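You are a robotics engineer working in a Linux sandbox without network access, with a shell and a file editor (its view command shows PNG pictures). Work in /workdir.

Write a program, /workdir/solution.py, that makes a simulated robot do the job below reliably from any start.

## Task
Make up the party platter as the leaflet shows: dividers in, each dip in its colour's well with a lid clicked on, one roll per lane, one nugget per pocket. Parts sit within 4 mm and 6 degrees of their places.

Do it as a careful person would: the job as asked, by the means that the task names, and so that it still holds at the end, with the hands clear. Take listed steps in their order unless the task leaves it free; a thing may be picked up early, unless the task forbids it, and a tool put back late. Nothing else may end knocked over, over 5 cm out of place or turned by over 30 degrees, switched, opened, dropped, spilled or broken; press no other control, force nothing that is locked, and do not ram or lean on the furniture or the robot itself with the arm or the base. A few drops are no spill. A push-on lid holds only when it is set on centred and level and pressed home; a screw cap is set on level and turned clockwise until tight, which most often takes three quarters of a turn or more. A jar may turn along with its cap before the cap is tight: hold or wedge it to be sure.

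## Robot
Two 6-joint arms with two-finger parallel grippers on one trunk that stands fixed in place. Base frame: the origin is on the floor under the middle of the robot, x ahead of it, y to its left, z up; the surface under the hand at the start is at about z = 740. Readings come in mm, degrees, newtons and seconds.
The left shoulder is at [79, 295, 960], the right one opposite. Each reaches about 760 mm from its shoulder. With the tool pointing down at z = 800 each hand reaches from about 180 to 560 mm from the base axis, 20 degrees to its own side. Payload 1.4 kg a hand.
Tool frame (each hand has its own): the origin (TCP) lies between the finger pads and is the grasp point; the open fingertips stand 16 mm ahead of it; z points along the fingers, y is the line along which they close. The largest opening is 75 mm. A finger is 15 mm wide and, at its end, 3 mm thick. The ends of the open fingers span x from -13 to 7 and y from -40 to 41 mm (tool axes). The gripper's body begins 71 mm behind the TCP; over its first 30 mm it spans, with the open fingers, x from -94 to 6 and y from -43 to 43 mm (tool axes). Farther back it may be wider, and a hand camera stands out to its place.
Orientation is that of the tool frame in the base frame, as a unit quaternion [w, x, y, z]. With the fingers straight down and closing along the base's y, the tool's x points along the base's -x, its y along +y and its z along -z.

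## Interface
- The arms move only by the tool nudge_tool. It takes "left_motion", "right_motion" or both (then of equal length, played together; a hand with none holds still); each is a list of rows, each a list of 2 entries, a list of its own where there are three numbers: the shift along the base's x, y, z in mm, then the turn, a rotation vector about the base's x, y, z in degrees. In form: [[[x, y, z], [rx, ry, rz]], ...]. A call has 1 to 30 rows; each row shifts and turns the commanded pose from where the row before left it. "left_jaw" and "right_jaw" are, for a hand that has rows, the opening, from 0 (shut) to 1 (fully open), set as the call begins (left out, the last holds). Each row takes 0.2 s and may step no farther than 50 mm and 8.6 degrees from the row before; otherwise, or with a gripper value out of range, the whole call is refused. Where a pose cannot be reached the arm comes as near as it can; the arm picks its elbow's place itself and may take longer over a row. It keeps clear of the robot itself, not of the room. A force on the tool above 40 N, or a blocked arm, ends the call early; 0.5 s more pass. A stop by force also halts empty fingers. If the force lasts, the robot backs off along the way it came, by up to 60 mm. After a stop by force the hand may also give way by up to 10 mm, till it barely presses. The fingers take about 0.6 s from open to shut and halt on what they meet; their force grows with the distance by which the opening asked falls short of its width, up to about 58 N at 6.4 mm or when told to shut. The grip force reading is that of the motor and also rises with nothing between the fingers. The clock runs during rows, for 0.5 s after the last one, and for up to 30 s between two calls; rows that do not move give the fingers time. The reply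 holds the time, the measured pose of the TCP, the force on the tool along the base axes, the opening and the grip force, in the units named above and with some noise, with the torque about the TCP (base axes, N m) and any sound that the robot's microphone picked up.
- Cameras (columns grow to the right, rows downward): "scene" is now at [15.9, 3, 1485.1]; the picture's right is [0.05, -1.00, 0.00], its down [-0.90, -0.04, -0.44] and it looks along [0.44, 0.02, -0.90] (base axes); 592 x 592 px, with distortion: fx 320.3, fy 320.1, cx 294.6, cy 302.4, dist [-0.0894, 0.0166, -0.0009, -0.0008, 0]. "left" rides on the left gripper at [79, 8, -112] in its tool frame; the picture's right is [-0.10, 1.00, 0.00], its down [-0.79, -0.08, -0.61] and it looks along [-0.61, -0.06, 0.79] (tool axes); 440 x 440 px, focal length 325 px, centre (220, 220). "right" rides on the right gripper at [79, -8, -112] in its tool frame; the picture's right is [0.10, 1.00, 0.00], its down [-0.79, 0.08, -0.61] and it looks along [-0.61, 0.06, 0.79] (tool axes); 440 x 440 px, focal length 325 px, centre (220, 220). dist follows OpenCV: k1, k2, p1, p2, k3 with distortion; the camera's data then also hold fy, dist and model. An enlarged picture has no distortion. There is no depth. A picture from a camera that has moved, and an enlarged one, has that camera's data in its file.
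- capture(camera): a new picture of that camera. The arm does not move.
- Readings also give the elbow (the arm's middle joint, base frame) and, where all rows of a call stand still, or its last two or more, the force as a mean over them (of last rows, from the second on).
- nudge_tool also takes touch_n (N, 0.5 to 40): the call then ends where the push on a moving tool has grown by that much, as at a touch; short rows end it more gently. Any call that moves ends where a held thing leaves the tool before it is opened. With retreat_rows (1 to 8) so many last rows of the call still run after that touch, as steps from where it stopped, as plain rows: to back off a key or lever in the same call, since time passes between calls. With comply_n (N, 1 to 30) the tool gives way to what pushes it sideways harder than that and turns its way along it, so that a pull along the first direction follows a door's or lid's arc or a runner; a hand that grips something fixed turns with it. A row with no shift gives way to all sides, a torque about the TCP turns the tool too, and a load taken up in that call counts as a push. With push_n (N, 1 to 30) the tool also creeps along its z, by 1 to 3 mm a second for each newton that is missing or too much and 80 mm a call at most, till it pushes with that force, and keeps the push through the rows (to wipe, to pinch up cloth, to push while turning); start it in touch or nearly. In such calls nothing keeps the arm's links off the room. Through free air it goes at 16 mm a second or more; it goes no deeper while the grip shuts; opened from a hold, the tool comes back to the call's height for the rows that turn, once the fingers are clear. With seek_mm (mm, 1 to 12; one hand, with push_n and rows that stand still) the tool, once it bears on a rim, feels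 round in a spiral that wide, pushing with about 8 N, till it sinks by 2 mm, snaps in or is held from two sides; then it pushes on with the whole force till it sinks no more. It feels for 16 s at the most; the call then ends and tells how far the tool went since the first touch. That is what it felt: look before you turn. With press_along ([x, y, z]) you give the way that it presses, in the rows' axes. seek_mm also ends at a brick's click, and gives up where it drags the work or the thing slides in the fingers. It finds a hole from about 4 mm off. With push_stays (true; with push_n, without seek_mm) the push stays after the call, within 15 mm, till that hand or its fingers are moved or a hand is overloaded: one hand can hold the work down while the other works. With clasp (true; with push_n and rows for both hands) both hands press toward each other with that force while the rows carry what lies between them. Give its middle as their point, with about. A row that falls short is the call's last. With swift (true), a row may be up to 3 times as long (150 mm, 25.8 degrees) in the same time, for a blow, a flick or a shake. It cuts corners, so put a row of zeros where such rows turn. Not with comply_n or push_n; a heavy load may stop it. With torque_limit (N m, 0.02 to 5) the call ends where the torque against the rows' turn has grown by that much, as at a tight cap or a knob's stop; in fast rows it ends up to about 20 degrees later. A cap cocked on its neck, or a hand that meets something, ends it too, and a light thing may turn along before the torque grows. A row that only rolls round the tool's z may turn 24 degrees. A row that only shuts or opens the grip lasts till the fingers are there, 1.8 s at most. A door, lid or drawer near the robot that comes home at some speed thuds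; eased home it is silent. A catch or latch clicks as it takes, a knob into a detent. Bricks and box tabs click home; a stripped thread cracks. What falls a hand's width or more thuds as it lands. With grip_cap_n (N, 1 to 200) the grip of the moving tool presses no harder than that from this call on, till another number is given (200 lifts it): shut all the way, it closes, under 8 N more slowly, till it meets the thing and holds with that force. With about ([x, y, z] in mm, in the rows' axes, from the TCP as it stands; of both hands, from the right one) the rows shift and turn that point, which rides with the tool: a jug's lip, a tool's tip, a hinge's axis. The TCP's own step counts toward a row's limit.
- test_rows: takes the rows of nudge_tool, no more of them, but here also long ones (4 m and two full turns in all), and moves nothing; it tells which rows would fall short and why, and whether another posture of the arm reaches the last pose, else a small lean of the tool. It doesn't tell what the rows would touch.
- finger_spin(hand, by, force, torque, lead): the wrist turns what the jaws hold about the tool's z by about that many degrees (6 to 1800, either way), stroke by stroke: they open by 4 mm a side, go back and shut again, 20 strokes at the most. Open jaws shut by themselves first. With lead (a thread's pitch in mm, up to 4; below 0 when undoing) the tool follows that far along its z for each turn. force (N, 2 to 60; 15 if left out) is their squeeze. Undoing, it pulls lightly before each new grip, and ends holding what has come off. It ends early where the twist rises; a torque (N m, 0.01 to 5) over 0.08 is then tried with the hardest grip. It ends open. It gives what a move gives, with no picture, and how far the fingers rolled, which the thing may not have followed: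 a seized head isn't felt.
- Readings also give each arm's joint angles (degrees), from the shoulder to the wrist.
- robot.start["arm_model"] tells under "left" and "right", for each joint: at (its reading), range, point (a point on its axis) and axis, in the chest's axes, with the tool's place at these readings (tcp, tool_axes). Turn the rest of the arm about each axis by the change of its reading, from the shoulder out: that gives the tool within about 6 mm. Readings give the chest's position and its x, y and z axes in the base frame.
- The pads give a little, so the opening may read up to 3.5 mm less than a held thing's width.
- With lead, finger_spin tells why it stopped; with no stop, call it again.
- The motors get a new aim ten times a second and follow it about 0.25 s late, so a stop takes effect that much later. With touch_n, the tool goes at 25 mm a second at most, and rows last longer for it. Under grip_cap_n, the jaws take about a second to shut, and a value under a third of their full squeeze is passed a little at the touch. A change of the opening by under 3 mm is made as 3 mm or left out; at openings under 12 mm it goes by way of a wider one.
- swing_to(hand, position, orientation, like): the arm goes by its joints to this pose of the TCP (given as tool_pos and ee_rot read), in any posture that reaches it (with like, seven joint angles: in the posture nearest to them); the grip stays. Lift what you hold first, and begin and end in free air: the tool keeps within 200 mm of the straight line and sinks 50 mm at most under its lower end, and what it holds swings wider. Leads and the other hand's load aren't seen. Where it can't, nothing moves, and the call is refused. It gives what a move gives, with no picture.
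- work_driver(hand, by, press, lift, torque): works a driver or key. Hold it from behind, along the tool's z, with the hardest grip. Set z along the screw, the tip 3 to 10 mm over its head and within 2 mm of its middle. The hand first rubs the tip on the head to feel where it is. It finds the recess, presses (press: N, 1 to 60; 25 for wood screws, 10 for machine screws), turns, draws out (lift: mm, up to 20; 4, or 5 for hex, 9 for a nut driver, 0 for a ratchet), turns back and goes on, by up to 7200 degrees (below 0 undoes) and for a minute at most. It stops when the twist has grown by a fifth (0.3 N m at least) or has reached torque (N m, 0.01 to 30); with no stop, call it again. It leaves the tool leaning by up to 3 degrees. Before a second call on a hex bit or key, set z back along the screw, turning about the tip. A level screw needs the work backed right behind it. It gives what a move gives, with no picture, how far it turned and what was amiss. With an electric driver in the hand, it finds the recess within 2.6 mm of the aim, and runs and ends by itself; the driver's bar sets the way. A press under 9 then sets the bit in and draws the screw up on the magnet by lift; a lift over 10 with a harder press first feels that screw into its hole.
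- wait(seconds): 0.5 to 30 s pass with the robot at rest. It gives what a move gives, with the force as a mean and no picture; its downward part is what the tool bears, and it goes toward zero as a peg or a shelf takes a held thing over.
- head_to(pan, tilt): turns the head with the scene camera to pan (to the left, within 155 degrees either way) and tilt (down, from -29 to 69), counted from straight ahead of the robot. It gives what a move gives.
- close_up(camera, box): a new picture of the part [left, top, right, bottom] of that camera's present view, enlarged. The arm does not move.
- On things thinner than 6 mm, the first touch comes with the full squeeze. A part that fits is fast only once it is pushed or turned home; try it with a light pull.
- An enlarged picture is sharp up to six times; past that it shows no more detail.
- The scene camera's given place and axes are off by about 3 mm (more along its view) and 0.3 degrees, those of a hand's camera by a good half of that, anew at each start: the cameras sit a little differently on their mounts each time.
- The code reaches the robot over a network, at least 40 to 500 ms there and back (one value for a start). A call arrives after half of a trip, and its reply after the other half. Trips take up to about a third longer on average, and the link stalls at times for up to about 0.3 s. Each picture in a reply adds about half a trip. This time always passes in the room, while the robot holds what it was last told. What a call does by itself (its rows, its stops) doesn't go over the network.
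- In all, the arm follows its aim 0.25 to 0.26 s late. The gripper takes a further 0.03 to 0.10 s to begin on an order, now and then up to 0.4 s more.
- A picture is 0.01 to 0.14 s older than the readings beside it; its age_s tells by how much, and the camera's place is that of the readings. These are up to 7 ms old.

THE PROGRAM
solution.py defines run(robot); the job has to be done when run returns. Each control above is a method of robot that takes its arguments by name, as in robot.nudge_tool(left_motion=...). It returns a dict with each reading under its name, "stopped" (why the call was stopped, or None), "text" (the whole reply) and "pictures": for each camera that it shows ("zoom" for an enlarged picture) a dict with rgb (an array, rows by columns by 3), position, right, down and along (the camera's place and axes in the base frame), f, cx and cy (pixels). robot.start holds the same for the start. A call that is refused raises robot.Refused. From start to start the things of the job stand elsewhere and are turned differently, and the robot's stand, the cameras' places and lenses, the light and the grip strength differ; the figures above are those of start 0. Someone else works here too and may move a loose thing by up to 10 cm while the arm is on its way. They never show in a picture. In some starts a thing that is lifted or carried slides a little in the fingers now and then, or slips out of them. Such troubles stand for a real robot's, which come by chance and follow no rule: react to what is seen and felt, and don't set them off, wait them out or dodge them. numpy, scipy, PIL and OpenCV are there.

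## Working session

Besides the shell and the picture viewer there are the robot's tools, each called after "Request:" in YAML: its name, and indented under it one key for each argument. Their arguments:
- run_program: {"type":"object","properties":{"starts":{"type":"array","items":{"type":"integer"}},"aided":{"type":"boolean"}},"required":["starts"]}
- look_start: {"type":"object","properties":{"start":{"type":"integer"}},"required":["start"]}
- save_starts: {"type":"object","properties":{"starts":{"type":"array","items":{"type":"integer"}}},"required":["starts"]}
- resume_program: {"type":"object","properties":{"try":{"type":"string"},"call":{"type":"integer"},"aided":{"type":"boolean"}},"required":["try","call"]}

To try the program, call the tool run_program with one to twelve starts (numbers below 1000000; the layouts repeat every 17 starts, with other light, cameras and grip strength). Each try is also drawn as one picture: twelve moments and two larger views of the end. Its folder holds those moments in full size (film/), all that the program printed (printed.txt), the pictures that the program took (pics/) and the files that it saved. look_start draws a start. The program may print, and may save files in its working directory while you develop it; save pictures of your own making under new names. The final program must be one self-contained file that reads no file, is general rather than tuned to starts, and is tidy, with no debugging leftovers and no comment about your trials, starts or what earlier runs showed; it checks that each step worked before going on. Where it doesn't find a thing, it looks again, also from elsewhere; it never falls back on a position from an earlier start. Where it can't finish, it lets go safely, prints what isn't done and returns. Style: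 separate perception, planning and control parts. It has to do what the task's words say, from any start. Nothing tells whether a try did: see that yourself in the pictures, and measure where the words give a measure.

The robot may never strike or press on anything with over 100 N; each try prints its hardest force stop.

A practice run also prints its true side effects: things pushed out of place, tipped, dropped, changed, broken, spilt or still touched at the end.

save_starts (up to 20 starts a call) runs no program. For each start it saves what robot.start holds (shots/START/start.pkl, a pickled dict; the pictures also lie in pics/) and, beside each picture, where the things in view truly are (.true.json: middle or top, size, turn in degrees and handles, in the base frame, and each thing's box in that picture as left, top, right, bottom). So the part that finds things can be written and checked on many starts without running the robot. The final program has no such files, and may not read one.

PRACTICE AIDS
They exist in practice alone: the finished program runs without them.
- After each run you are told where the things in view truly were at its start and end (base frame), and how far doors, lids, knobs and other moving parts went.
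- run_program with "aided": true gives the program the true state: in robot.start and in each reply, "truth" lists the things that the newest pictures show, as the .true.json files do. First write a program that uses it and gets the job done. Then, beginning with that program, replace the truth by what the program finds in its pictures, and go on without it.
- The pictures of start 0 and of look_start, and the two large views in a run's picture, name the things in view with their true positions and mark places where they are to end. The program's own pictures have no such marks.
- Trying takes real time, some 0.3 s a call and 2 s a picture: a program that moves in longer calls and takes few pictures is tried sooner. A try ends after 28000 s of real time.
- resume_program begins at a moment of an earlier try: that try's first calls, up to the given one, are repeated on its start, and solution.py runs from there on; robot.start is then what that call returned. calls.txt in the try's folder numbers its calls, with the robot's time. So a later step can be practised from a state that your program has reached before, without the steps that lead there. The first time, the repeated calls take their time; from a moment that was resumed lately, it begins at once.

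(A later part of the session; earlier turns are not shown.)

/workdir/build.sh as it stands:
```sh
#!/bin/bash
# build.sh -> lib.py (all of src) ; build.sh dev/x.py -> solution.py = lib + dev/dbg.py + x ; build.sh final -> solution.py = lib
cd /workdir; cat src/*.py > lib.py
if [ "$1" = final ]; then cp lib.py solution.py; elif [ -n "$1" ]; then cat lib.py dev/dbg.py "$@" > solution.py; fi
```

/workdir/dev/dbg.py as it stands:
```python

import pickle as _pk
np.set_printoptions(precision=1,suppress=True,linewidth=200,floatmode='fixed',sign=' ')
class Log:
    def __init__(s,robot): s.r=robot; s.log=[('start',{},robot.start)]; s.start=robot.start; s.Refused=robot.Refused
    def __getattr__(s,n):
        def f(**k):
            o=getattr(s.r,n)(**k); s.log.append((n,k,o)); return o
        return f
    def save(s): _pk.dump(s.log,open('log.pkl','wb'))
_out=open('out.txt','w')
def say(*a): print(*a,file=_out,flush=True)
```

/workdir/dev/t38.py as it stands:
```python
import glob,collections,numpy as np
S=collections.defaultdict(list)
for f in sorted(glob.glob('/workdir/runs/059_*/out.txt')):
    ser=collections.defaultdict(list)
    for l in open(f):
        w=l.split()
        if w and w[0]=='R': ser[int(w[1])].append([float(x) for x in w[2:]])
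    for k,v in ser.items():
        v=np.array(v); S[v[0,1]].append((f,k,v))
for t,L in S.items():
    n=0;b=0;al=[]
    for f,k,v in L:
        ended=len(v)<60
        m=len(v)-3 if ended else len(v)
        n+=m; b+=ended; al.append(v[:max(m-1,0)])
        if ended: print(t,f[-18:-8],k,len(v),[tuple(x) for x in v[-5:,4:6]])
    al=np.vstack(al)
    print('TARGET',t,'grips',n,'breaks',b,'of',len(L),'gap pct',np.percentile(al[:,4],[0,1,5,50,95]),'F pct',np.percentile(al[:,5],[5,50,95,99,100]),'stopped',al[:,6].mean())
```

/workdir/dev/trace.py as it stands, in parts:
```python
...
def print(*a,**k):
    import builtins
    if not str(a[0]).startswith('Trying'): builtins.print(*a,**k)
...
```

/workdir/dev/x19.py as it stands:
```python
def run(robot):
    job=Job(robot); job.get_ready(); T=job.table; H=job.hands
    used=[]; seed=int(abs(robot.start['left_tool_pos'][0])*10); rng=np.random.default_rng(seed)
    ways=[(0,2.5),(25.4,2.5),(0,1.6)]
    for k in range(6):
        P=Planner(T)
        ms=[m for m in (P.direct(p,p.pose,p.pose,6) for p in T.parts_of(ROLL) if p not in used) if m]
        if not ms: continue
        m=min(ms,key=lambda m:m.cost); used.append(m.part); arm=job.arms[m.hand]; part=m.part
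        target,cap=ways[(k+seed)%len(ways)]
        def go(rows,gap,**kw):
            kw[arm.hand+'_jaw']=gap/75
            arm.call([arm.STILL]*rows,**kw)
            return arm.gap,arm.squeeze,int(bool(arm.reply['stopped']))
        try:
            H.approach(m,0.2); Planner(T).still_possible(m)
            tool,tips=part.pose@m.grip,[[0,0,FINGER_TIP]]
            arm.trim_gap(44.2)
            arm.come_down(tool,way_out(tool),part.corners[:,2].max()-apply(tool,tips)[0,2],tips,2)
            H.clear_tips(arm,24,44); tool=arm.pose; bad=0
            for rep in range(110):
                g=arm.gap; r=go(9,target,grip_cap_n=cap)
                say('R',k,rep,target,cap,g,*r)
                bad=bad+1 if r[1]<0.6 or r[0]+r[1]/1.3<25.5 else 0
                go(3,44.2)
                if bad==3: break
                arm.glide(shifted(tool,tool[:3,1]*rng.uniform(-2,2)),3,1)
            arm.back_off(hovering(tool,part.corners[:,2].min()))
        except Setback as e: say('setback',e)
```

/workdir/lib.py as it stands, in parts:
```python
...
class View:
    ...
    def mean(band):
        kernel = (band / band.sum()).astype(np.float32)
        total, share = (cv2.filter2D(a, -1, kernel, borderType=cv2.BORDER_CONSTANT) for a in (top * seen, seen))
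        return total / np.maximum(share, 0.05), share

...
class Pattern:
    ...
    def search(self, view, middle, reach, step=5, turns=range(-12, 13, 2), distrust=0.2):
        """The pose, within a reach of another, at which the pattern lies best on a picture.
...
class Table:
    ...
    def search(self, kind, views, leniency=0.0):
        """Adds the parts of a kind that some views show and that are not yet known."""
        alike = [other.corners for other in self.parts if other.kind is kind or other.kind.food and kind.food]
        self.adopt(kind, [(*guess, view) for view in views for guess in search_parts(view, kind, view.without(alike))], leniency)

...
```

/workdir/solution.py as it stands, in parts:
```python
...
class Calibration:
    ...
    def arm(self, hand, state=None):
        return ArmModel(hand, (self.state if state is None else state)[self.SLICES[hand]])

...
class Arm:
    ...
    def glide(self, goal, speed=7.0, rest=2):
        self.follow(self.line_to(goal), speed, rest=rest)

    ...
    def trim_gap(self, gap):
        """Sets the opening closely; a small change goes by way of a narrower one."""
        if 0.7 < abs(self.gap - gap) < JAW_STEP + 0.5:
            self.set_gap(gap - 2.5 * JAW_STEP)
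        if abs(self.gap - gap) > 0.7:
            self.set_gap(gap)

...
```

Request:
run_program:
  starts: [358,359,360,361,364,365,366]

```text
start 358: the program ran to its end; ended at 1898 s after 876 calls; force stops 0; side effects: party roll0 broken; party roll1 broken; party roll3 broken; party roll4 broken; party roll5 broken; picture: runs/061_start358/film.png
truly, at the start (base frame, mm): party platter middle [409.0, -13.0, 755.0], turned -90.0 degrees; platter divider middle [445.0, -393.0, 767.0], turned -90.0 degrees; platter divider middle [445.0, -439.0, 767.0], turned -90.0 degrees; golden spring roll middle [294.0, 422.0, 760.0], turned 90.0 degrees; golden spring roll middle [342.0, 377.0, 760.0], turned -91.0 degrees; golden spring roll middle [400.0, 372.0, 760.0], turned -88.0 degrees; golden spring roll middle [458.0, 380.0, 760.0], turned -92.0 degrees; golden spring roll middle [516.0, 375.0, 760.0], turned -87.0 degrees; golden spring roll middle [594.0, 432.0, 760.0], turned 0.0 degrees; golden nugget middle [287.0, 239.0, 759.0], turned -84.0 degrees; golden nugget middle [401.0, 244.0, 759.0], turned -124.0 degrees; golden nugget middle [461.0, 251.0, 759.0], turned -86.0 degrees; golden nugget middle [548.0, 245.0, 759.0], turned 143.0 degrees; golden nugget middle [753.0, 226.0, 751.0], turned 60.0 degrees; chilli dip cup middle [477.0, -246.0, 764.0], turned -152.0 degrees; mustard dip cup middle [563.0, -241.0, 764.0], turned 57.0 degrees
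truly, at the end (base frame, mm): party platter middle [409.0, -13.0, 755.0], turned -90.0 degrees; platter divider middle [445.0, -393.0, 767.0], turned -90.0 degrees; platter divider middle [445.0, -439.0, 767.0], turned -90.0 degrees; golden spring roll middle [292.0, 420.0, 760.0], turned 90.0 degrees; golden spring roll middle [342.0, 384.0, 760.0], turned -91.0 degrees; golden spring roll middle [400.0, 387.0, 760.0], turned -88.0 degrees; golden spring roll middle [456.0, 381.0, 760.0], turned -93.0 degrees; golden spring roll middle [516.0, 379.0, 760.0], turned -87.0 degrees; golden spring roll middle [595.0, 434.0, 760.0], turned 0.0 degrees; golden nugget middle [287.0, 239.0, 759.0], turned -84.0 degrees; golden nugget middle [401.0, 244.0, 759.0], turned -124.0 degrees; golden nugget middle [584.0, 375.0, 759.0], turned 2.0 degrees; golden nugget middle [461.0, 251.0, 759.0], turned -86.0 degrees; golden nugget middle [548.0, 245.0, 759.0], turned 143.0 degrees; golden nugget middle [753.0, 226.0, 751.0], turned 60.0 degrees; chilli dip cup middle [477.0, -246.0, 764.0], turned -152.0 degrees

start 359: the program ran to its end; ended at 3083 s after 1532 calls; force stops 0; side effects: party roll0 broken; party roll2 broken; party roll4 broken; picture: runs/061_start359/film.png
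truly, at the start (base frame, mm): party platter middle [350.0, 34.0, 755.0], turned -90.0 degrees; platter divider middle [345.0, -343.0, 767.0], turned -90.0 degrees; platter divider middle [345.0, -389.0, 767.0], turned -90.0 degrees; golden spring roll middle [200.0, 401.0, 760.0], turned -87.0 degrees; golden spring roll middle [258.0, 407.0, 760.0], turned -92.0 degrees; golden spring roll middle [316.0, 401.0, 760.0], turned -89.0 degrees; golden spring roll middle [374.0, 407.0, 760.0], turned -93.0 degrees; golden spring roll middle [434.0, 466.0, 760.0], turned -78.0 degrees; golden spring roll middle [494.0, 471.0, 760.0], turned -86.0 degrees; golden nugget middle [200.0, 270.0, 759.0], turned -85.0 degrees; golden nugget middle [258.0, 278.0, 759.0], turned -96.0 degrees; golden nugget middle [316.0, 270.0, 759.0], turned 92.0 degrees; golden nugget middle [374.0, 278.0, 759.0], turned -87.0 degrees; golden nugget middle [462.0, 269.0, 759.0], turned 19.0 degrees; golden nugget middle [628.0, 313.0, 751.0], turned 85.0 degrees; chilli dip cup middle [335.0, -189.0, 764.0], turned -90.0 degrees
truly, at the end (base frame, mm): party platter middle [350.0, 34.0, 755.0], turned -90.0 degrees; platter divider middle [345.0, -343.0, 767.0], turned -90.0 degrees; platter divider middle [345.0, -389.0, 767.0], turned -90.0 degrees; golden spring roll middle [200.0, 401.0, 759.0], turned -87.0 degrees; golden spring roll middle [258.0, 422.0, 760.0], turned -92.0 degrees; golden spring roll middle [318.0, 419.0, 760.0], turned -87.0 degrees; golden spring roll middle [376.0, 434.0, 760.0], turned -93.0 degrees; golden spring roll middle [434.0, 469.0, 760.0], turned -79.0 degrees; golden spring roll middle [493.0, 477.0, 760.0], turned -85.0 degrees; golden nugget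 middle [200.0, 270.0, 759.0], turned -85.0 degrees; golden nugget middle [258.0, 278.0, 759.0], turned -96.0 degrees; golden nugget middle [316.0, 270.0, 759.0], turned 92.0 degrees; golden nugget middle [374.0, 278.0, 759.0], turned -87.0 degrees; golden nugget middle [462.0, 269.0, 759.0], turned 19.0 degrees; golden nugget middle [628.0, 313.0, 751.0], turned 85.0 degrees; chilli dip cup middle [335.0, -189.0, 764.0], turned -90.0 degrees

start 360: the program ran to its end; ended at 2806 s after 1400 calls; force stops 0; side effects: party roll0 broken; party roll2 broken; party roll4 broken; picture: runs/061_start360/film.png
truly, at the start (base frame, mm): party platter middle [365.0, -75.0, 755.0], turned -91.0 degrees; platter divider middle [327.0, -461.0, 767.0], turned -91.0 degrees; golden spring roll middle [200.0, 301.0, 760.0], turned -87.0 degrees; golden spring roll middle [258.0, 307.0, 760.0], turned -92.0 degrees; golden spring roll middle [316.0, 301.0, 760.0], turned -89.0 degrees; golden spring roll middle [374.0, 307.0, 760.0], turned -93.0 degrees; golden spring roll middle [432.0, 301.0, 760.0], turned -88.0 degrees; golden spring roll middle [490.0, 307.0, 760.0], turned -91.0 degrees; golden nugget middle [200.0, 170.0, 759.0], turned -85.0 degrees; golden nugget middle [258.0, 178.0, 759.0], turned -96.0 degrees; golden nugget middle [316.0, 170.0, 759.0], turned 92.0 degrees; golden nugget middle [388.0, 147.0, 759.0], turned -63.0 degrees; golden nugget middle [616.0, 183.0, 751.0], turned 11.0 degrees; chilli dip cup middle [353.0, -317.0, 764.0], turned -93.0 degrees; mustard dip cup middle [460.0, -325.0, 764.0], turned -173.0 degrees; plum dip cup middle [225.0, -305.0, 764.0], turned -91.0 degrees
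truly, at the end (base frame, mm): party platter middle [365.0, -75.0, 755.0], turned -91.0 degrees; platter divider middle [327.0, -461.0, 767.0], turned -91.0 degrees; platter divider middle [326.0, -507.0, 767.0], turned -91.0 degrees; golden spring roll middle [209.0, 304.0, 759.0], turned -87.0 degrees; golden spring roll middle [260.0, 312.0, 760.0], turned -92.0 degrees; golden spring roll middle [320.0, 302.0, 760.0], turned -89.0 degrees; golden spring roll middle [374.0, 309.0, 760.0], turned -93.0 degrees; golden spring roll middle [430.0, 303.0, 760.0], turned -89.0 degrees; golden spring roll middle [492.0, 313.0, 760.0], turned -91.0 degrees; golden nugget middle [200.0, 170.0, 759.0], turned -85.0 degrees; golden nugget middle [258.0, 178.0, 759.0], turned -96.0 degrees; golden nugget middle [316.0, 170.0, 759.0], turned 92.0 degrees; golden nugget middle [388.0, 147.0, 759.0], turned -63.0 degrees; golden nugget middle [616.0, 183.0, 751.0], turned 11.0 degrees; golden nugget middle [479.0, 198.0, 759.0], turned 156.0 degrees; chilli dip cup middle [353.0, -317.0, 764.0], turned -93.0 degrees

start 361: the program ran to its end; ended at 2387 s after 1104 calls; force stops 0; side effects: party roll4 broken; picture: runs/061_start361/film.png
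truly, at the start (base frame, mm): party platter middle [317.0, 20.0, 755.0], turned -88.0 degrees; platter divider middle [339.0, -377.0, 767.0], turned -89.0 degrees; platter divider middle [340.0, -423.0, 767.0], turned -89.0 degrees; golden spring roll middle [189.0, 436.0, 760.0], turned -85.0 degrees; golden spring roll middle [246.0, 444.0, 760.0], turned -90.0 degrees; golden spring roll middle [305.0, 440.0, 760.0], turned -87.0 degrees; golden spring roll middle [362.0, 448.0, 760.0], turned -91.0 degrees; golden spring roll middle [421.0, 443.0, 760.0], turned -86.0 degrees; golden spring roll middle [531.0, 478.0, 756.0], turned 137.0 degrees; golden nugget middle [193.0, 305.0, 759.0], turned -83.0 degrees; golden nugget middle [251.0, 315.0, 759.0], turned -94.0 degrees; golden nugget middle [309.0, 309.0, 759.0], turned 94.0 degrees; golden nugget middle [367.0, 319.0, 759.0], turned -85.0 degrees; golden nugget middle [425.0, 313.0, 759.0], turned 88.0 degrees; golden nugget middle [479.0, 354.0, 759.0], turned 97.0 degrees; chilli dip cup middle [327.0, -223.0, 764.0], turned -89.0 degrees
truly, at the end (base frame, mm): party platter middle [317.0, 20.0, 755.0], turned -88.0 degrees; platter divider middle [339.0, -377.0, 767.0], turned -89.0 degrees; platter divider middle [340.0, -423.0, 767.0], turned -89.0 degrees; golden spring roll middle [189.0, 436.0, 760.0], turned -85.0 degrees; golden spring roll middle [244.0, 465.0, 760.0], turned -91.0 degrees; golden spring roll middle [304.0, 456.0, 760.0], turned -87.0 degrees; golden spring roll middle [364.0, 459.0, 760.0], turned -91.0 degrees; golden spring roll middle [419.0, 444.0, 760.0], turned -87.0 degrees; golden spring roll middle [543.0, 481.0, 752.0], turned 126.0 degrees; golden nugget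 middle [193.0, 305.0, 759.0], turned -83.0 degrees; golden nugget middle [251.0, 315.0, 759.0], turned -94.0 degrees; golden nugget middle [309.0, 309.0, 759.0], turned 94.0 degrees; golden nugget middle [367.0, 319.0, 759.0], turned -85.0 degrees; golden nugget middle [425.0, 313.0, 759.0], turned 88.0 degrees; golden nugget middle [479.0, 354.0, 759.0], turned 97.0 degrees; chilli dip cup middle [327.0, -223.0, 764.0], turned -89.0 degrees

start 364: the program ran to its end; ended at 2738 s after 1181 calls; force stops 0; side effects: party roll0 broken; party roll4 broken; party roll5 broken; picture: runs/061_start364/film.png
truly, at the start (base frame, mm): party platter middle [463.0, -53.0, 755.0], turned -91.0 degrees; platter divider middle [445.0, -443.0, 767.0], turned -90.0 degrees; platter divider middle [445.0, -489.0, 767.0], turned -90.0 degrees; golden spring roll middle [293.0, 340.0, 760.0], turned -88.0 degrees; golden spring roll middle [351.0, 346.0, 760.0], turned -93.0 degrees; golden spring roll middle [409.0, 339.0, 760.0], turned -90.0 degrees; golden spring roll middle [467.0, 345.0, 760.0], turned -94.0 degrees; golden spring roll middle [539.0, 376.0, 760.0], turned 96.0 degrees; golden spring roll middle [626.0, 333.0, 758.0], turned 151.0 degrees; golden nugget middle [292.0, 209.0, 759.0], turned -86.0 degrees; golden nugget middle [350.0, 217.0, 759.0], turned -97.0 degrees; golden nugget middle [408.0, 208.0, 759.0], turned 91.0 degrees; golden nugget middle [468.0, 201.0, 759.0], turned 89.0 degrees; golden nugget middle [524.0, 207.0, 759.0], turned 85.0 degrees; golden nugget middle [598.0, 230.0, 759.0], turned 11.0 degrees; chilli dip cup middle [435.0, -289.0, 764.0], turned -90.0 degrees
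truly, at the end (base frame, mm): party platter middle [463.0, -53.0, 755.0], turned -91.0 degrees; platter divider middle [445.0, -443.0, 767.0], turned -90.0 degrees; platter divider middle [445.0, -489.0, 767.0], turned -90.0 degrees; golden spring roll middle [293.0, 340.0, 760.0], turned -88.0 degrees; golden spring roll middle [351.0, 358.0, 760.0], turned -94.0 degrees; golden spring roll middle [408.0, 362.0, 760.0], turned -89.0 degrees; golden spring roll middle [469.0, 362.0, 760.0], turned -94.0 degrees; golden spring roll middle [538.0, 375.0, 760.0], turned 96.0 degrees; golden spring roll middle [629.0, 336.0, 757.0], turned 150.0 degrees; golden nugget middle [292.0, 209.0, 759.0], turned -86.0 degrees; golden nugget middle [350.0, 217.0, 759.0], turned -97.0 degrees; golden nugget middle [408.0, 208.0, 759.0], turned 91.0 degrees; golden nugget middle [468.0, 201.0, 759.0], turned 89.0 degrees; golden nugget middle [524.0, 207.0, 759.0], turned 85.0 degrees; golden nugget middle [598.0, 230.0, 759.0], turned 11.0 degrees; chilli dip cup middle [435.0, -289.0, 764.0], turned -90.0 degrees

start 365: the program ran to its end; ended at 1937 s after 974 calls; force stops 0; side effects: party roll1 broken; party roll4 broken; picture: runs/061_start365/film.png
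truly, at the start (base frame, mm): party platter middle [400.0, 34.0, 755.0], turned -90.0 degrees; platter divider middle [395.0, -343.0, 767.0], turned -90.0 degrees; platter divider middle [395.0, -389.0, 767.0], turned -90.0 degrees; golden spring roll middle [250.0, 401.0, 760.0], turned -87.0 degrees; golden spring roll middle [308.0, 407.0, 760.0], turned -92.0 degrees; golden spring roll middle [366.0, 401.0, 760.0], turned -89.0 degrees; golden spring roll middle [375.0, 491.0, 753.0], turned 0.0 degrees; golden spring roll middle [494.0, 469.0, 760.0], turned 85.0 degrees; golden spring roll middle [582.0, 425.0, 753.0], turned -90.0 degrees; golden nugget middle [250.0, 270.0, 759.0], turned -85.0 degrees; golden nugget middle [308.0, 278.0, 759.0], turned -96.0 degrees; golden nugget middle [366.0, 270.0, 759.0], turned 92.0 degrees; golden nugget middle [429.0, 381.0, 759.0], turned 159.0 degrees; golden nugget middle [633.0, 299.0, 751.0], turned -97.0 degrees; golden nugget middle [562.0, 306.0, 759.0], turned 83.0 degrees; chilli dip cup middle [385.0, -189.0, 764.0], turned -90.0 degrees
truly, at the end (base frame, mm): party platter middle [400.0, 34.0, 755.0], turned -90.0 degrees; platter divider middle [395.0, -343.0, 767.0], turned -90.0 degrees; platter divider middle [395.0, -389.0, 767.0], turned -90.0 degrees; golden spring roll middle [250.0, 411.0, 760.0], turned -88.0 degrees; golden spring roll middle [306.0, 408.0, 760.0], turned -92.0 degrees; golden spring roll middle [366.0, 409.0, 760.0], turned -89.0 degrees; golden spring roll middle [376.0, 494.0, 752.0], turned 0.0 degrees; golden spring roll middle [494.0, 462.0, 760.0], turned 83.0 degrees; golden spring roll middle [582.0, 424.0, 753.0], turned -90.0 degrees; golden nugget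 middle [250.0, 270.0, 759.0], turned -85.0 degrees; golden nugget middle [308.0, 278.0, 759.0], turned -96.0 degrees; golden nugget middle [366.0, 270.0, 759.0], turned 92.0 degrees; golden nugget middle [429.0, 381.0, 759.0], turned 159.0 degrees; golden nugget middle [633.0, 299.0, 751.0], turned -97.0 degrees; golden nugget middle [562.0, 306.0, 759.0], turned 83.0 degrees; chilli dip cup middle [385.0, -189.0, 764.0], turned -90.0 degrees

start 366: the program ran to its end; ended at 2728 s after 1378 calls; force stops 0; side effects: party roll2 broken; party roll3 broken; picture: runs/061_start366/film.png
truly, at the start (base frame, mm): party platter middle [400.0, -16.0, 755.0], turned -90.0 degrees; platter divider middle [389.0, -405.0, 767.0], turned -88.0 degrees; platter divider middle [391.0, -451.0, 767.0], turned -88.0 degrees; golden spring roll middle [299.0, 443.0, 752.0], turned -1.0 degrees; golden spring roll middle [304.0, 357.0, 760.0], turned -92.0 degrees; golden spring roll middle [362.0, 351.0, 760.0], turned -89.0 degrees; golden spring roll middle [420.0, 357.0, 760.0], turned -93.0 degrees; golden spring roll middle [478.0, 351.0, 760.0], turned -88.0 degrees; golden spring roll middle [536.0, 358.0, 760.0], turned -91.0 degrees; golden nugget middle [237.0, 309.0, 759.0], turned 138.0 degrees; golden nugget middle [294.0, 236.0, 759.0], turned -1.0 degrees; golden nugget middle [362.0, 220.0, 759.0], turned 92.0 degrees; golden nugget middle [420.0, 228.0, 759.0], turned -87.0 degrees; golden nugget middle [564.0, 243.0, 759.0], turned -162.0 degrees; chilli dip cup middle [373.0, -252.0, 764.0], turned -88.0 degrees; mustard dip cup middle [517.0, -247.0, 764.0], turned -133.0 degrees
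truly, at the end (base frame, mm): party platter middle [400.0, -16.0, 755.0], turned -90.0 degrees; platter divider middle [389.0, -405.0, 767.0], turned -88.0 degrees; platter divider middle [391.0, -451.0, 767.0], turned -88.0 degrees; golden spring roll middle [301.0, 443.0, 752.0], turned -1.0 degrees; golden spring roll middle [304.0, 366.0, 760.0], turned -92.0 degrees; golden spring roll middle [361.0, 352.0, 760.0], turned -89.0 degrees; golden spring roll middle [419.0, 363.0, 760.0], turned -93.0 degrees; golden spring roll middle [477.0, 362.0, 760.0], turned -88.0 degrees; golden spring roll middle [538.0, 369.0, 760.0], turned -91.0 degrees; golden nugget middle [237.0, 309.0, 759.0], turned 138.0 degrees; golden nugget middle [294.0, 236.0, 759.0], turned -1.0 degrees; golden nugget middle [362.0, 220.0, 759.0], turned 92.0 degrees; golden nugget middle [420.0, 228.0, 759.0], turned -87.0 degrees; golden nugget middle [564.0, 243.0, 759.0], turned -162.0 degrees; golden nugget middle [768.0, 246.0, 751.0], turned 137.0 degrees; chilli dip cup middle [373.0, -252.0, 764.0], turned -88.0 degrees
```

```bash
cd /workdir; cp tmp/final_053.py solution.py; sed -e 's/059_/061_/; s/len(v)<60/len(v)<110/; s/S\[v\[0,1\]\]/S[(v[0,1],v[0,2])]/' dev/t38.py > dev/t39.py; python3 dev/t39.py | sed 's/np.float64//g; s/[()]//g'
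```

```text
0.0, 2.5 1_start358 0 59 [23.7, 2.6, 18.9, 10.3, 21.1, 2.2, 19.5, 6.0, 20.2, 4.6]
0.0, 2.5 1_start358 3 13 [23.4, 5.3, 25.9, 1.9, 20.5, 4.5, 20.5, 6.4, 20.8, 5.2]
0.0, 2.5 1_start359 2 45 [22.7, 4.4, 22.1, 6.1, 18.9, 6.8, 19.2, 6.7, 20.8, 2.4]
0.0, 2.5 1_start359 5 7 [23.4, 3.3, 16.6, 13.7, 17.3, 5.1, 19.8, 2.1, 19.2, 2.2]
0.0, 2.5 1_start360 2 33 [21.8, 7.3, 23.0, 4.7, 19.5, 6.7, 19.5, 5.3, 19.9, 6.1]
0.0, 2.5 1_start360 5 14 [22.6, 5.4, 25.4, 2.0, 17.9, 2.3, 18.7, 6.2, 16.4, 7.2]
0.0, 2.5 1_start364 4 14 [22.4, 6.8, 22.2, 6.8, 17.2, 7.5, 19.6, 1.4, 16.8, 6.7]
0.0, 2.5 1_start365 1 12 [26.1, 2.0, 23.4, 5.3, 18.2, 2.5, 19.4, 4.2, 21.0, 1.8]
0.0, 2.5 1_start365 4 4 [21.0, 6.2, 21.8, 3.6, 23.0, 2.0, 22.7, 2.3]
0.0, 2.5 1_start366 5 17 [21.0, 6.5, 22.1, 4.5, 21.8, 4.3, 21.8, 4.7, 21.8, 4.4]
TARGET 0.0, 2.5 grips 518 breaks 10 of 13 gap pct [21.  21.8 22.  23.3 26.2] F pct [1.6   4.3   6.3   7.096 7.6  ] stopped 0.0
25.4, 2.5 1_start358 1 29 [25.6, 2.1, 23.7, 5.2, 25.9, 0.0, 25.0, 0.1, 25.0, 0.1]
25.4, 2.5 1_start358 4 35 [25.3, 2.4, 26.6, 0.6, 25.0, 0.0, 25.9, 0.0, 25.9, 0.1]
25.4, 2.5 1_start359 0 97 [25.6, 1.9, 25.3, 2.1, 26.6, 0.3, 25.6, 0.1, 25.6, 0.4]
25.4, 2.5 1_start360 3 57 [26.1, 2.2, 24.6, 3.4, 25.4, 0.1, 25.4, 0.0, 25.4, 0.1]
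25.4, 2.5 1_start361 2 5 [25.9, 1.7, 24.1, 6.5, 23.7, 0.1, 25.5, 0.1, 25.5, 0.1]
25.4, 2.5 1_start361 5 3 [25.2, 0.0, 25.9, 0.0, 25.2, 0.1]
25.4, 2.5 1_start364 2 6 [24.4, 3.8, 25.8, 12.1, 25.6, 0.0, 25.6, 0.0, 25.6, 0.1]
25.4, 2.5 1_start364 5 11 [23.2, 4.5, 25.8, 1.6, 25.8, 0.0, 26.2, 0.0, 25.6, 0.1]
25.4, 2.5 1_start366 0 4 [25.5, 2.0, 25.5, 0.0, 25.5, 0.1, 23.8, 0.2]
25.4, 2.5 1_start366 3 75 [25.8, 1.6, 25.5, 2.3, 25.2, 0.0, 26.0, 0.2, 25.2, 0.0]
TARGET 25.4, 2.5 grips 622 breaks 10 of 13 gap pct [23.  23.2 23.4 25.6 26.2] F pct [1.445 2.3   5.2   5.6   6.1  ] stopped 0.5934426229508196
0.0, 1.6 1_start358 5 12 [23.0, 5.4, 25.6, 1.9, 17.6, 9.2, 20.8, 1.2, 20.2, 2.1]
0.0, 1.6 1_start365 3 60 [23.0, 5.8, 25.4, 1.5, 19.5, 5.3, 20.3, 3.9, 22.6, 1.3]
TARGET 0.0, 1.6 grips 1386 breaks 2 of 14 gap pct [23.    23.913 24.4   26.    26.9  ] F pct [1.1   2.    3.8   4.358 6.2  ] stopped 0.0
```

```bash
cd /workdir; grep -A8 "MOVE . roll" runs/052_start340/out.txt | head -40; cat > dev/t40.py <<'E'
import glob,re,numpy as np,collections
num=lambda s:[float(x) for x in re.findall(r'-?\d+\.?\d*',s)]
E=[]
for f in sorted(glob.glob('/workdir/runs/0[345]*/out.txt')):
    run=int(f[14:17]); cur=None
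    if run in (50,59): continue
    for l in open(f):
        if 'MOVE' in l:
            cur=None
            if ' roll(' in l:
                m=re.search(r' a(-?\d+) ',l)
                cur=dict(run=run,f=f,l=l.strip(),a=int(m.group(1)) if m else 0,F=None,held=[],sb=None,put=None,final='*' not in l); E.append(cur)
        elif cur is not None:
            if l.startswith('  shut'): cur['g'],cur['F']=num(l)[:2]
            elif l.startswith('  held'): cur['held'].append(num(l[l.index('['):l.index(']')]))
            elif 'SETBACK' in l: cur['sb']=l.strip(); cur=None
            elif l.startswith('  put'): cur['put']=l.strip()
E=[e for e in E if e['F'] is not None and e['run']>=33 and e['g']>20]
import pickle; pickle.dump(E,open('/workdir/tmp/rollmoves.pkl','wb'))
for lo,hi in [(0,1.3),(1.3,1.7),(1.7,2.1),(2.1,3),(3,4.5),(4.5,9)]:
    s=[e for e in E if lo<=e['F']<hi]
    H=np.array([e['held'][0] for e in s if e['held']])
    print(lo,hi,len(s),'setbacks',sum(bool(e['sb']) for e in s),'relowers',sum(len(e['held'])>1 for e in s),'rms',np.sqrt((H**2).mean(0)).round(1),'ry p90/max',np.percentile(abs(H[:,4]),[50,90,100]).round(1),'off-centre',sum(abs(e['a'])>5 for e in s))
for e in E:
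    if e['sb']: print(e['f'][14:-8],e['g'],e['F'],e['a'],e['sb'][:90])
E
python3 dev/t40.py
```

```text
#323 t769 MOVE l roll(488,356)->(448,89) c1.0 y180 t0 l0 a0 g28/44/33
  seen #325 [ 1.8  0.8 -0.0  0.2 -0.2 -0.1] (119, 123) ERR [ 0.4 -0.0 -0.6] yaw 0 tilt 0
  down #333 8 miss [-1.6 -0.1 -1.2  0.1  0.5 -0.0] 
  shut 24.3 3.7
  held #337 [ 0.9  0.8 -0.5 -0.2  0.1 -0.4] ('roll', 53, 55) platter (41, 47) ERR [ 0.7 -0.3  0.9] yaw 0 tilt 0
  down #344 7 miss [-1.1  0.5 -1.8  0.0 -0.0 -0.2] 
  tips up #345 [ 0.4 -0.4  1.4]
  put #348 (116, 124) [-1.1 -1.1 -0.0] [ 1.6  1.6] ERR [ 0.1 -1.9 -0.5] yaw 1 tilt 0
#348 t827 MOVE l roll(237,390)->(408,89) c1.0 y180 t0 l0 a0 g28/44/33
  seen #350 [ 1.7  4.5  0.1 -2.0 -0.1 -0.7] (115, 125) ERR [ 0.3  2.5 -0.3] yaw -0 tilt 0
  down #358 8 miss [ 1.0  0.8  1.4  0.1 -0.1  0.1] 
  shut 23.6 5.4
  held #363 [-1.7  0.5  0.1 -0.0  0.3  0.3] ('roll', 64, 65) platter (54, 59) ERR [ 0.6 -1.0  0.5] yaw -0 tilt 1
  down #370 7 miss [ 0.5 -0.4 -0.8  0.1  0.0 -0.2] 
  put #373 (119, 122) [-0.9 -2.4  0.1] [ 2.5  0.7] ERR [-0.3 -2.2 -0.4] yaw 0 tilt 2
#373 t885 MOVE l roll(316,352)->(369,89) c1.0 y180 t0 l0 a0 g28/44/33
  seen #375 [-0.1  0.8  0.5 -0.3 -0.1  0.3] (117, 123) ERR [ 0.5  2.2 -0.4] yaw 0 tilt 0
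  down #383 8 miss [ 0.4 -0.6 -0.6 -0.3 -0.2  0.1] 
  shut 23.2 6.3
  held #387 [-1.1  0.1  0.0 -0.1  0.1 -0.1] ('roll', 51, 53) platter (68, 71) ERR [ 0.2 -0.3  0.8] yaw 0 tilt 1
  down #394 7 miss [-0.2  0.7 -0.3  0.2  0.3  0.1] 
  put #397 (112, 122) [-0.8 -1.2 -0.1] [ 1.5  0.6] ERR [ 0.2 -2.3 -0.6] yaw 0 tilt 2
#397 t937 MOVE l roll(430,350)->(329,88) c1.0 y180 t0 l0 a0 g28/44/33
  seen #399 [ 1.1  3.5  0.2  0.3 -0.2  0.5] (119, 124) ERR [ 0.0  2.5 -0.4] yaw 1 tilt 0
  down #407 8 miss [ 1.0 -0.1  0.7 -0.0 -0.1 -0.0] 
  shut 23.4 5.5
  held #411 [-2.1 -0.0 -0.1 -0.1  0.2 -0.2] ('roll', 59, 66) platter (59, 62) ERR [-0.1 -1.0  0.6] yaw 0 tilt 2
  down #418 7 miss [-1.0  0.7 -0.1  0.2  0.2  0.2] 
  put #421 (114, 123) [-1.5 -0.5 -0.0] [ 1.6  1.1] ERR [ 0.2 -1.6 -0.5] yaw 0 tilt 2
#421 t989 MOVE l roll(372,355)->(290,88) c1.0 y180 t0 l0 a0 g28/44/33
  seen #423 [ 1.6  3.4  0.1 -0.5  0.0 -0.2] (115, 124) ERR [ 0.4  2.1 -0.4] yaw 0 tilt 0
  down #431 8 miss [-0.1  0.1  0.4  0.0 -0.3  0.3] 
  shut 25.8 1.8
  held #435 [-2.0  0.0 -0.4 -0.1  0.1 -0.0] ('roll', 52, 52) platter (39, 42) ERR [-0.0 -0.1  1.5] yaw -0 tilt 0
  down #442 7 miss [ 0.2  0.4 -0.0  0.1 -0.0  0.1] 
  put #445 (106, 121) [-0.1 -1.9 -0.1] [ 1.9  0.8] ERR [ 0.2 -2.1 -0.6] yaw -0 tilt 2
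#445 t1042 MOVE l roll(175,399)->(235,401)* c5.4 y180 t0 l-46 a0 g0/0/0
  seen #447 [ -1.2   2.2   1.4 -10.8  -5.8   0.2] (108, 111) ERR [-2.4  1.9 -0.5] yaw 2 tilt 2
#447 t1050 MOVE l roll(174,401)->(234,404)* c7.1 y180 t0 l-51 a0 g0/0/0
  seen #449 [-0.4 -0.9 -0.8 -1.5  3.6  0.8] (125, 125) ERR [-2.8  1.0 -1.3] yaw 3 tilt 2
0 1.3 18 setbacks 4 relowers 0 rms [1.1 0.6 1.4 0.3 0.9 0.4] ry p90/max [0.4 1.3 2.5] off-centre 2
1.3 1.7 62 setbacks 4 relowers 0 rms [1.2 0.7 0.9 0.2 0.9 0.6] ry p90/max [0.4 1.4 2.9] off-centre 9
1.7 2.1 138 setbacks 6 relowers 0 rms [1.4 0.6 0.7 0.1 0.7 0.6] ry p90/max [0.3 1.2 2.6] off-centre 12
2.1 3 132 setbacks 7 relowers 0 rms [1.8 0.7 0.7 0.2 0.7 0.7] ry p90/max [0.3 1.3 2.1] off-centre 18
3 4.5 130 setbacks 1 relowers 0 rms [1.5 0.9 1.  0.1 0.7 0.6] ry p90/max [0.3 1.2 3. ] off-centre 27
4.5 9 161 setbacks 5 relowers 0 rms [1.8 0.9 0.8 0.1 0.8 0.7] ry p90/max [0.3 1.7 2.5] off-centre 36
033_start39 25.5 1.4 -14 #446 SETBACK the left arm was stopped: stopped in row 7 (left hand): the held thing left t
034_start58 25.6 2.0 -17 #488 SETBACK the left arm was stopped: stopped in row 12 (left hand): the held thing left 
034_start58 25.6 2.5 2 #515 SETBACK the left arm was stopped: stopped in row 4 (left hand): the held thing left t
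034_start58 25.8 1.3 30 #539 SETBACK the left arm was stopped: stopped in row 7 (left hand): the held thing left t
034_start58 26.2 1.5 30 #559 SETBACK the left arm was stopped: stopped in row 8 (left hand): the held thing left t
034_start59 22.1 1.0 0 #485 SETBACK the left arm was stopped: stopped in row 3 (left hand): the held thing left t
034_start59 25.1 1.9 -17 #620 SETBACK the left arm was stopped: stopped in row 13 (left hand): the held thing left 
034_start59 22.2 0.4 0 #638 SETBACK the left arm was stopped: stopped in row 4 (left hand): the held thing left t
034_start59 22.3 0.9 -14 #657 SETBACK the left arm was stopped: stopped in row 5 (left hand): the held thing left t
034_start59 26.4 1.2 -14 #700 SETBACK the left arm was stopped: stopped in row 5 (left hand): the held thing left t
035_start76 22.3 2.5 15 #491 SETBACK no roll is found that can be put in (114, 119)
038_start90 25.9 2.4 0 #409 SETBACK the left arm was stopped: stopped in row 15 (left hand): the held thing left 
038_start98 26.2 1.5 0 #409 SETBACK the left arm was stopped: stopped in row 21 (left hand): the held thing left 
039_start161 26.0 1.7 0 #382 SETBACK the left arm was stopped: stopped in row 14 (left hand): the held thing left 
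039_start168 26.0 1.9 2 #371 SETBACK the left arm was stopped: stopped in row 11 (left hand): the held thing left 
039_start86 26.1 1.8 0 #394 SETBACK the left arm was stopped: stopped in row 14 (left hand): the held thing left 
044_start200 25.3 1.8 30 #463 SETBACK the left arm was stopped: stopped in row 7 (left hand): the held thing left t
044_start200 23.2 5.4 0 #887 SETBACK no roll is found that can be put in (112, 124)
044_start208 25.7 2.2 19 #474 SETBACK the left arm was stopped: stopped in row 9 (left hand): the held thing left t
044_start208 23.1 5.0 17 #507 SETBACK the left arm was stopped: out of reach (126, 128)
049_start178 25.7 2.1 0 #167 SETBACK the left arm was stopped: stopped in row 9 (left hand): the held thing left t
051_start308 23.6 5.0 0 #358 SETBACK the left arm was stopped: stopped in row 4 (left hand): the held thing left t
051_start310 23.2 5.3 4 #424 SETBACK the left arm was stopped: stopped in row 30 (left hand): the held thing left 
051_start314 25.7 2.1 0 #503 SETBACK the left arm was stopped: stopped in row 18 (left hand): the held thing left 
051_start314 23.3 5.3 0 #554 SETBACK the left arm was stopped: stopped in row 4 (left hand): the held thing left t
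052_start343 24.8 2.8 -14 #477 SETBACK the left arm was stopped: stopped in row 11 (left hand): the held thing left 
052_start346 24.4 3.4 30 #457 SETBACK the left arm was stopped: out of reach (80, 80)
```

```bash
cd /workdir; cat > dev/t41.py <<'E'
import glob,collections,sys,numpy as np
run,N=sys.argv[1],int(sys.argv[2])
for f in sorted(glob.glob('/workdir/runs/%s_*/out.txt'%run)):
    ser=collections.defaultdict(list)
    for l in open(f):
        w=l.split()
        if w and w[0]=='R': ser[int(w[1])].append([float(x) for x in w[2:]])
    for k,v in ser.items():
        v=np.array(v)
        if v[0,2]>2.2 or len(v)<30: continue
        c=collections.Counter((v[:,4]*2).round()/2)
        print(f[-11:-8],k,'cap',v[0,2],'start %.1f±%.2f'%(v[:,3].mean(),v[:,3].std()),' '.join('%.1f:%d(%.1f)'%(g,n,v[(v[:,4]*2).round()/2==g,5].mean()) for g,n in sorted(c.items()) if n>2))
E
python3 dev/t41.py 061 110; grep "^R 1 " runs/061_start359/out.txt | head -30 | cut -d' ' -f6-8 | tr '\n' ';'; grep -n "PICK_OPENINGS =\|JAW_STEP =\|PAD_GIVE =" -A1 src/*.py
```

```text
358 2 cap 1.6 start 44.2±0.29 24.5:26(3.5) 25.0:20(3.1) 26.0:44(1.7) 26.5:16(1.3) 27.0:3(1.3)
359 1 cap 1.6 start 44.2±0.29 24.5:25(3.3) 25.0:11(3.2) 26.0:47(1.7) 26.5:19(1.3) 27.0:5(1.3)
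359 4 cap 1.6 start 44.1±0.30 24.5:26(3.4) 25.0:10(3.1) 26.0:46(1.8) 26.5:16(1.3) 27.0:10(1.2)
360 1 cap 1.6 start 44.2±0.33 24.5:32(3.4) 25.0:6(3.1) 25.5:10(2.0) 26.0:30(1.8) 26.5:22(1.5) 27.0:10(1.3)
360 4 cap 1.6 start 44.2±0.33 24.5:30(3.5) 25.0:9(3.1) 25.5:7(1.8) 26.0:31(1.7) 26.5:21(1.4) 27.0:12(1.2)
361 0 cap 1.6 start 44.2±0.36 24.5:13(3.3) 25.0:17(3.2) 26.0:15(2.0) 26.5:56(1.6) 27.0:7(1.4)
361 3 cap 1.6 start 44.2±0.38 24.5:17(3.5) 25.0:18(3.2) 26.0:9(2.0) 26.5:62(1.5) 27.0:3(1.3)
364 0 cap 1.6 start 44.1±0.32 24.5:26(3.6) 25.0:20(3.2) 26.0:28(1.9) 26.5:21(1.7) 27.0:14(1.4)
364 3 cap 1.6 start 44.2±0.35 24.5:32(3.4) 25.0:10(3.2) 26.0:32(1.8) 26.5:20(1.5) 27.0:15(1.4)
365 0 cap 1.6 start 44.2±0.31 24.5:27(3.4) 25.0:20(3.1) 26.0:38(1.7) 26.5:19(1.3) 27.0:5(1.2)
365 3 cap 1.6 start 44.2±0.30 24.5:9(3.3) 25.0:7(2.9) 26.0:27(1.6) 26.5:8(1.2)
366 1 cap 1.6 start 44.1±0.34 24.5:36(3.5) 25.0:7(3.3) 26.0:30(1.9) 26.5:31(1.6) 27.0:6(1.0)
366 4 cap 1.6 start 44.1±0.32 24.5:35(3.6) 25.0:7(3.2) 26.0:26(1.9) 26.5:31(1.6) 27.0:11(1.2)
44.5 26.2 2.1;44.2 26.2 1.5;44.2 26.6 1.2;44.5 25.9 2.0;44.2 24.6 3.0;43.8 26.2 2.1;44.2 26.2 1.6;44.5 26.6 1.2;44.8 23.4 6.0;44.2 25.9 2.3;43.8 26.2 1.5;44.2 26.2 1.3;44.5 25.0 3.1;44.2 26.2 2.0;44.2 26.6 1.7;44.5 23.0 6.1;44.2 26.2 1.6;44.5 26.6 1.2;44.5 26.9 1.7;43.8 26.2 1.4;44.2 26.6 1.8;44.5 26.6 1.4;43.8 24.3 3.5;44.5 26.6 1.4;44.5 26.2 1.8;44.2 24.6 3.0;43.8 26.2 1.6;44.2 26.6 1.7;44.5 25.9 1.8;44.2 24.6 3.2;src/20_robot.py:12:PAD_GIVE = 1.0
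src/20_robot.py:13:JAW_STEP = 3.0                 # the least by which the opening changes
src/20_robot.py-14-
--
src/75_moves.py:53:PICK_OPENINGS = ((15, 4, 1.8, 0.0), (9, 2, 1.8, 0.7), (5.5, 1, 0.5, 2.5), (6, 1, -1, 8.0))
src/75_moves.py-54-RELEASE_OPENINGS = ((9, 3, 2.2, 0.0), (5.5, 2, 2.2, 0.3), (5, 1, 1, 1.8))
```

```bash
cd /workdir; python3 - <<'E'
s=open('dev/x19.py').read()
s=s.replace("ways=[(0,2.5),(25.4,2.5),(0,1.6)]","ways=[(42.6,1.6),(43.1,1.6),(42.6,1.9),(33.6,1.6),(42.2,1.6),(36.6,1.6)]").replace("r=go(9,target","r=go(9,0").replace("go(3,44.2)","go(3,target)").replace("trim_gap(44.2)","trim_gap(target)").replace("rng.uniform(-2,2)","rng.uniform(-1.5,1.5)")
s=s.replace("if bad==3: break","if bad==3: break\n                if rep%15==14: arm.glide(tool,3,2)")
open('dev/x20.py','w').write(s)
E
./build.sh dev/x20.py; tail -14 solution.py
```

```text
            tool,tips=part.pose@m.grip,[[0,0,FINGER_TIP]]
            arm.trim_gap(target)
            arm.come_down(tool,way_out(tool),part.corners[:,2].max()-apply(tool,tips)[0,2],tips,2)
            H.clear_tips(arm,24,44); tool=arm.pose; bad=0
            for rep in range(110):
                g=arm.gap; r=go(9,0,grip_cap_n=cap)
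                say('R',k,rep,target,cap,g,*r)
                bad=bad+1 if r[1]<0.6 or r[0]+r[1]/1.3<25.5 else 0
                go(3,target)
                if bad==3: break
                if rep%15==14: arm.glide(tool,3,2)
                arm.glide(shifted(tool,tool[:3,1]*rng.uniform(-1.5,1.5)),3,1)
            arm.back_off(hovering(tool,part.corners[:,2].min()))
        except Setback as e: say('setback',e)
```

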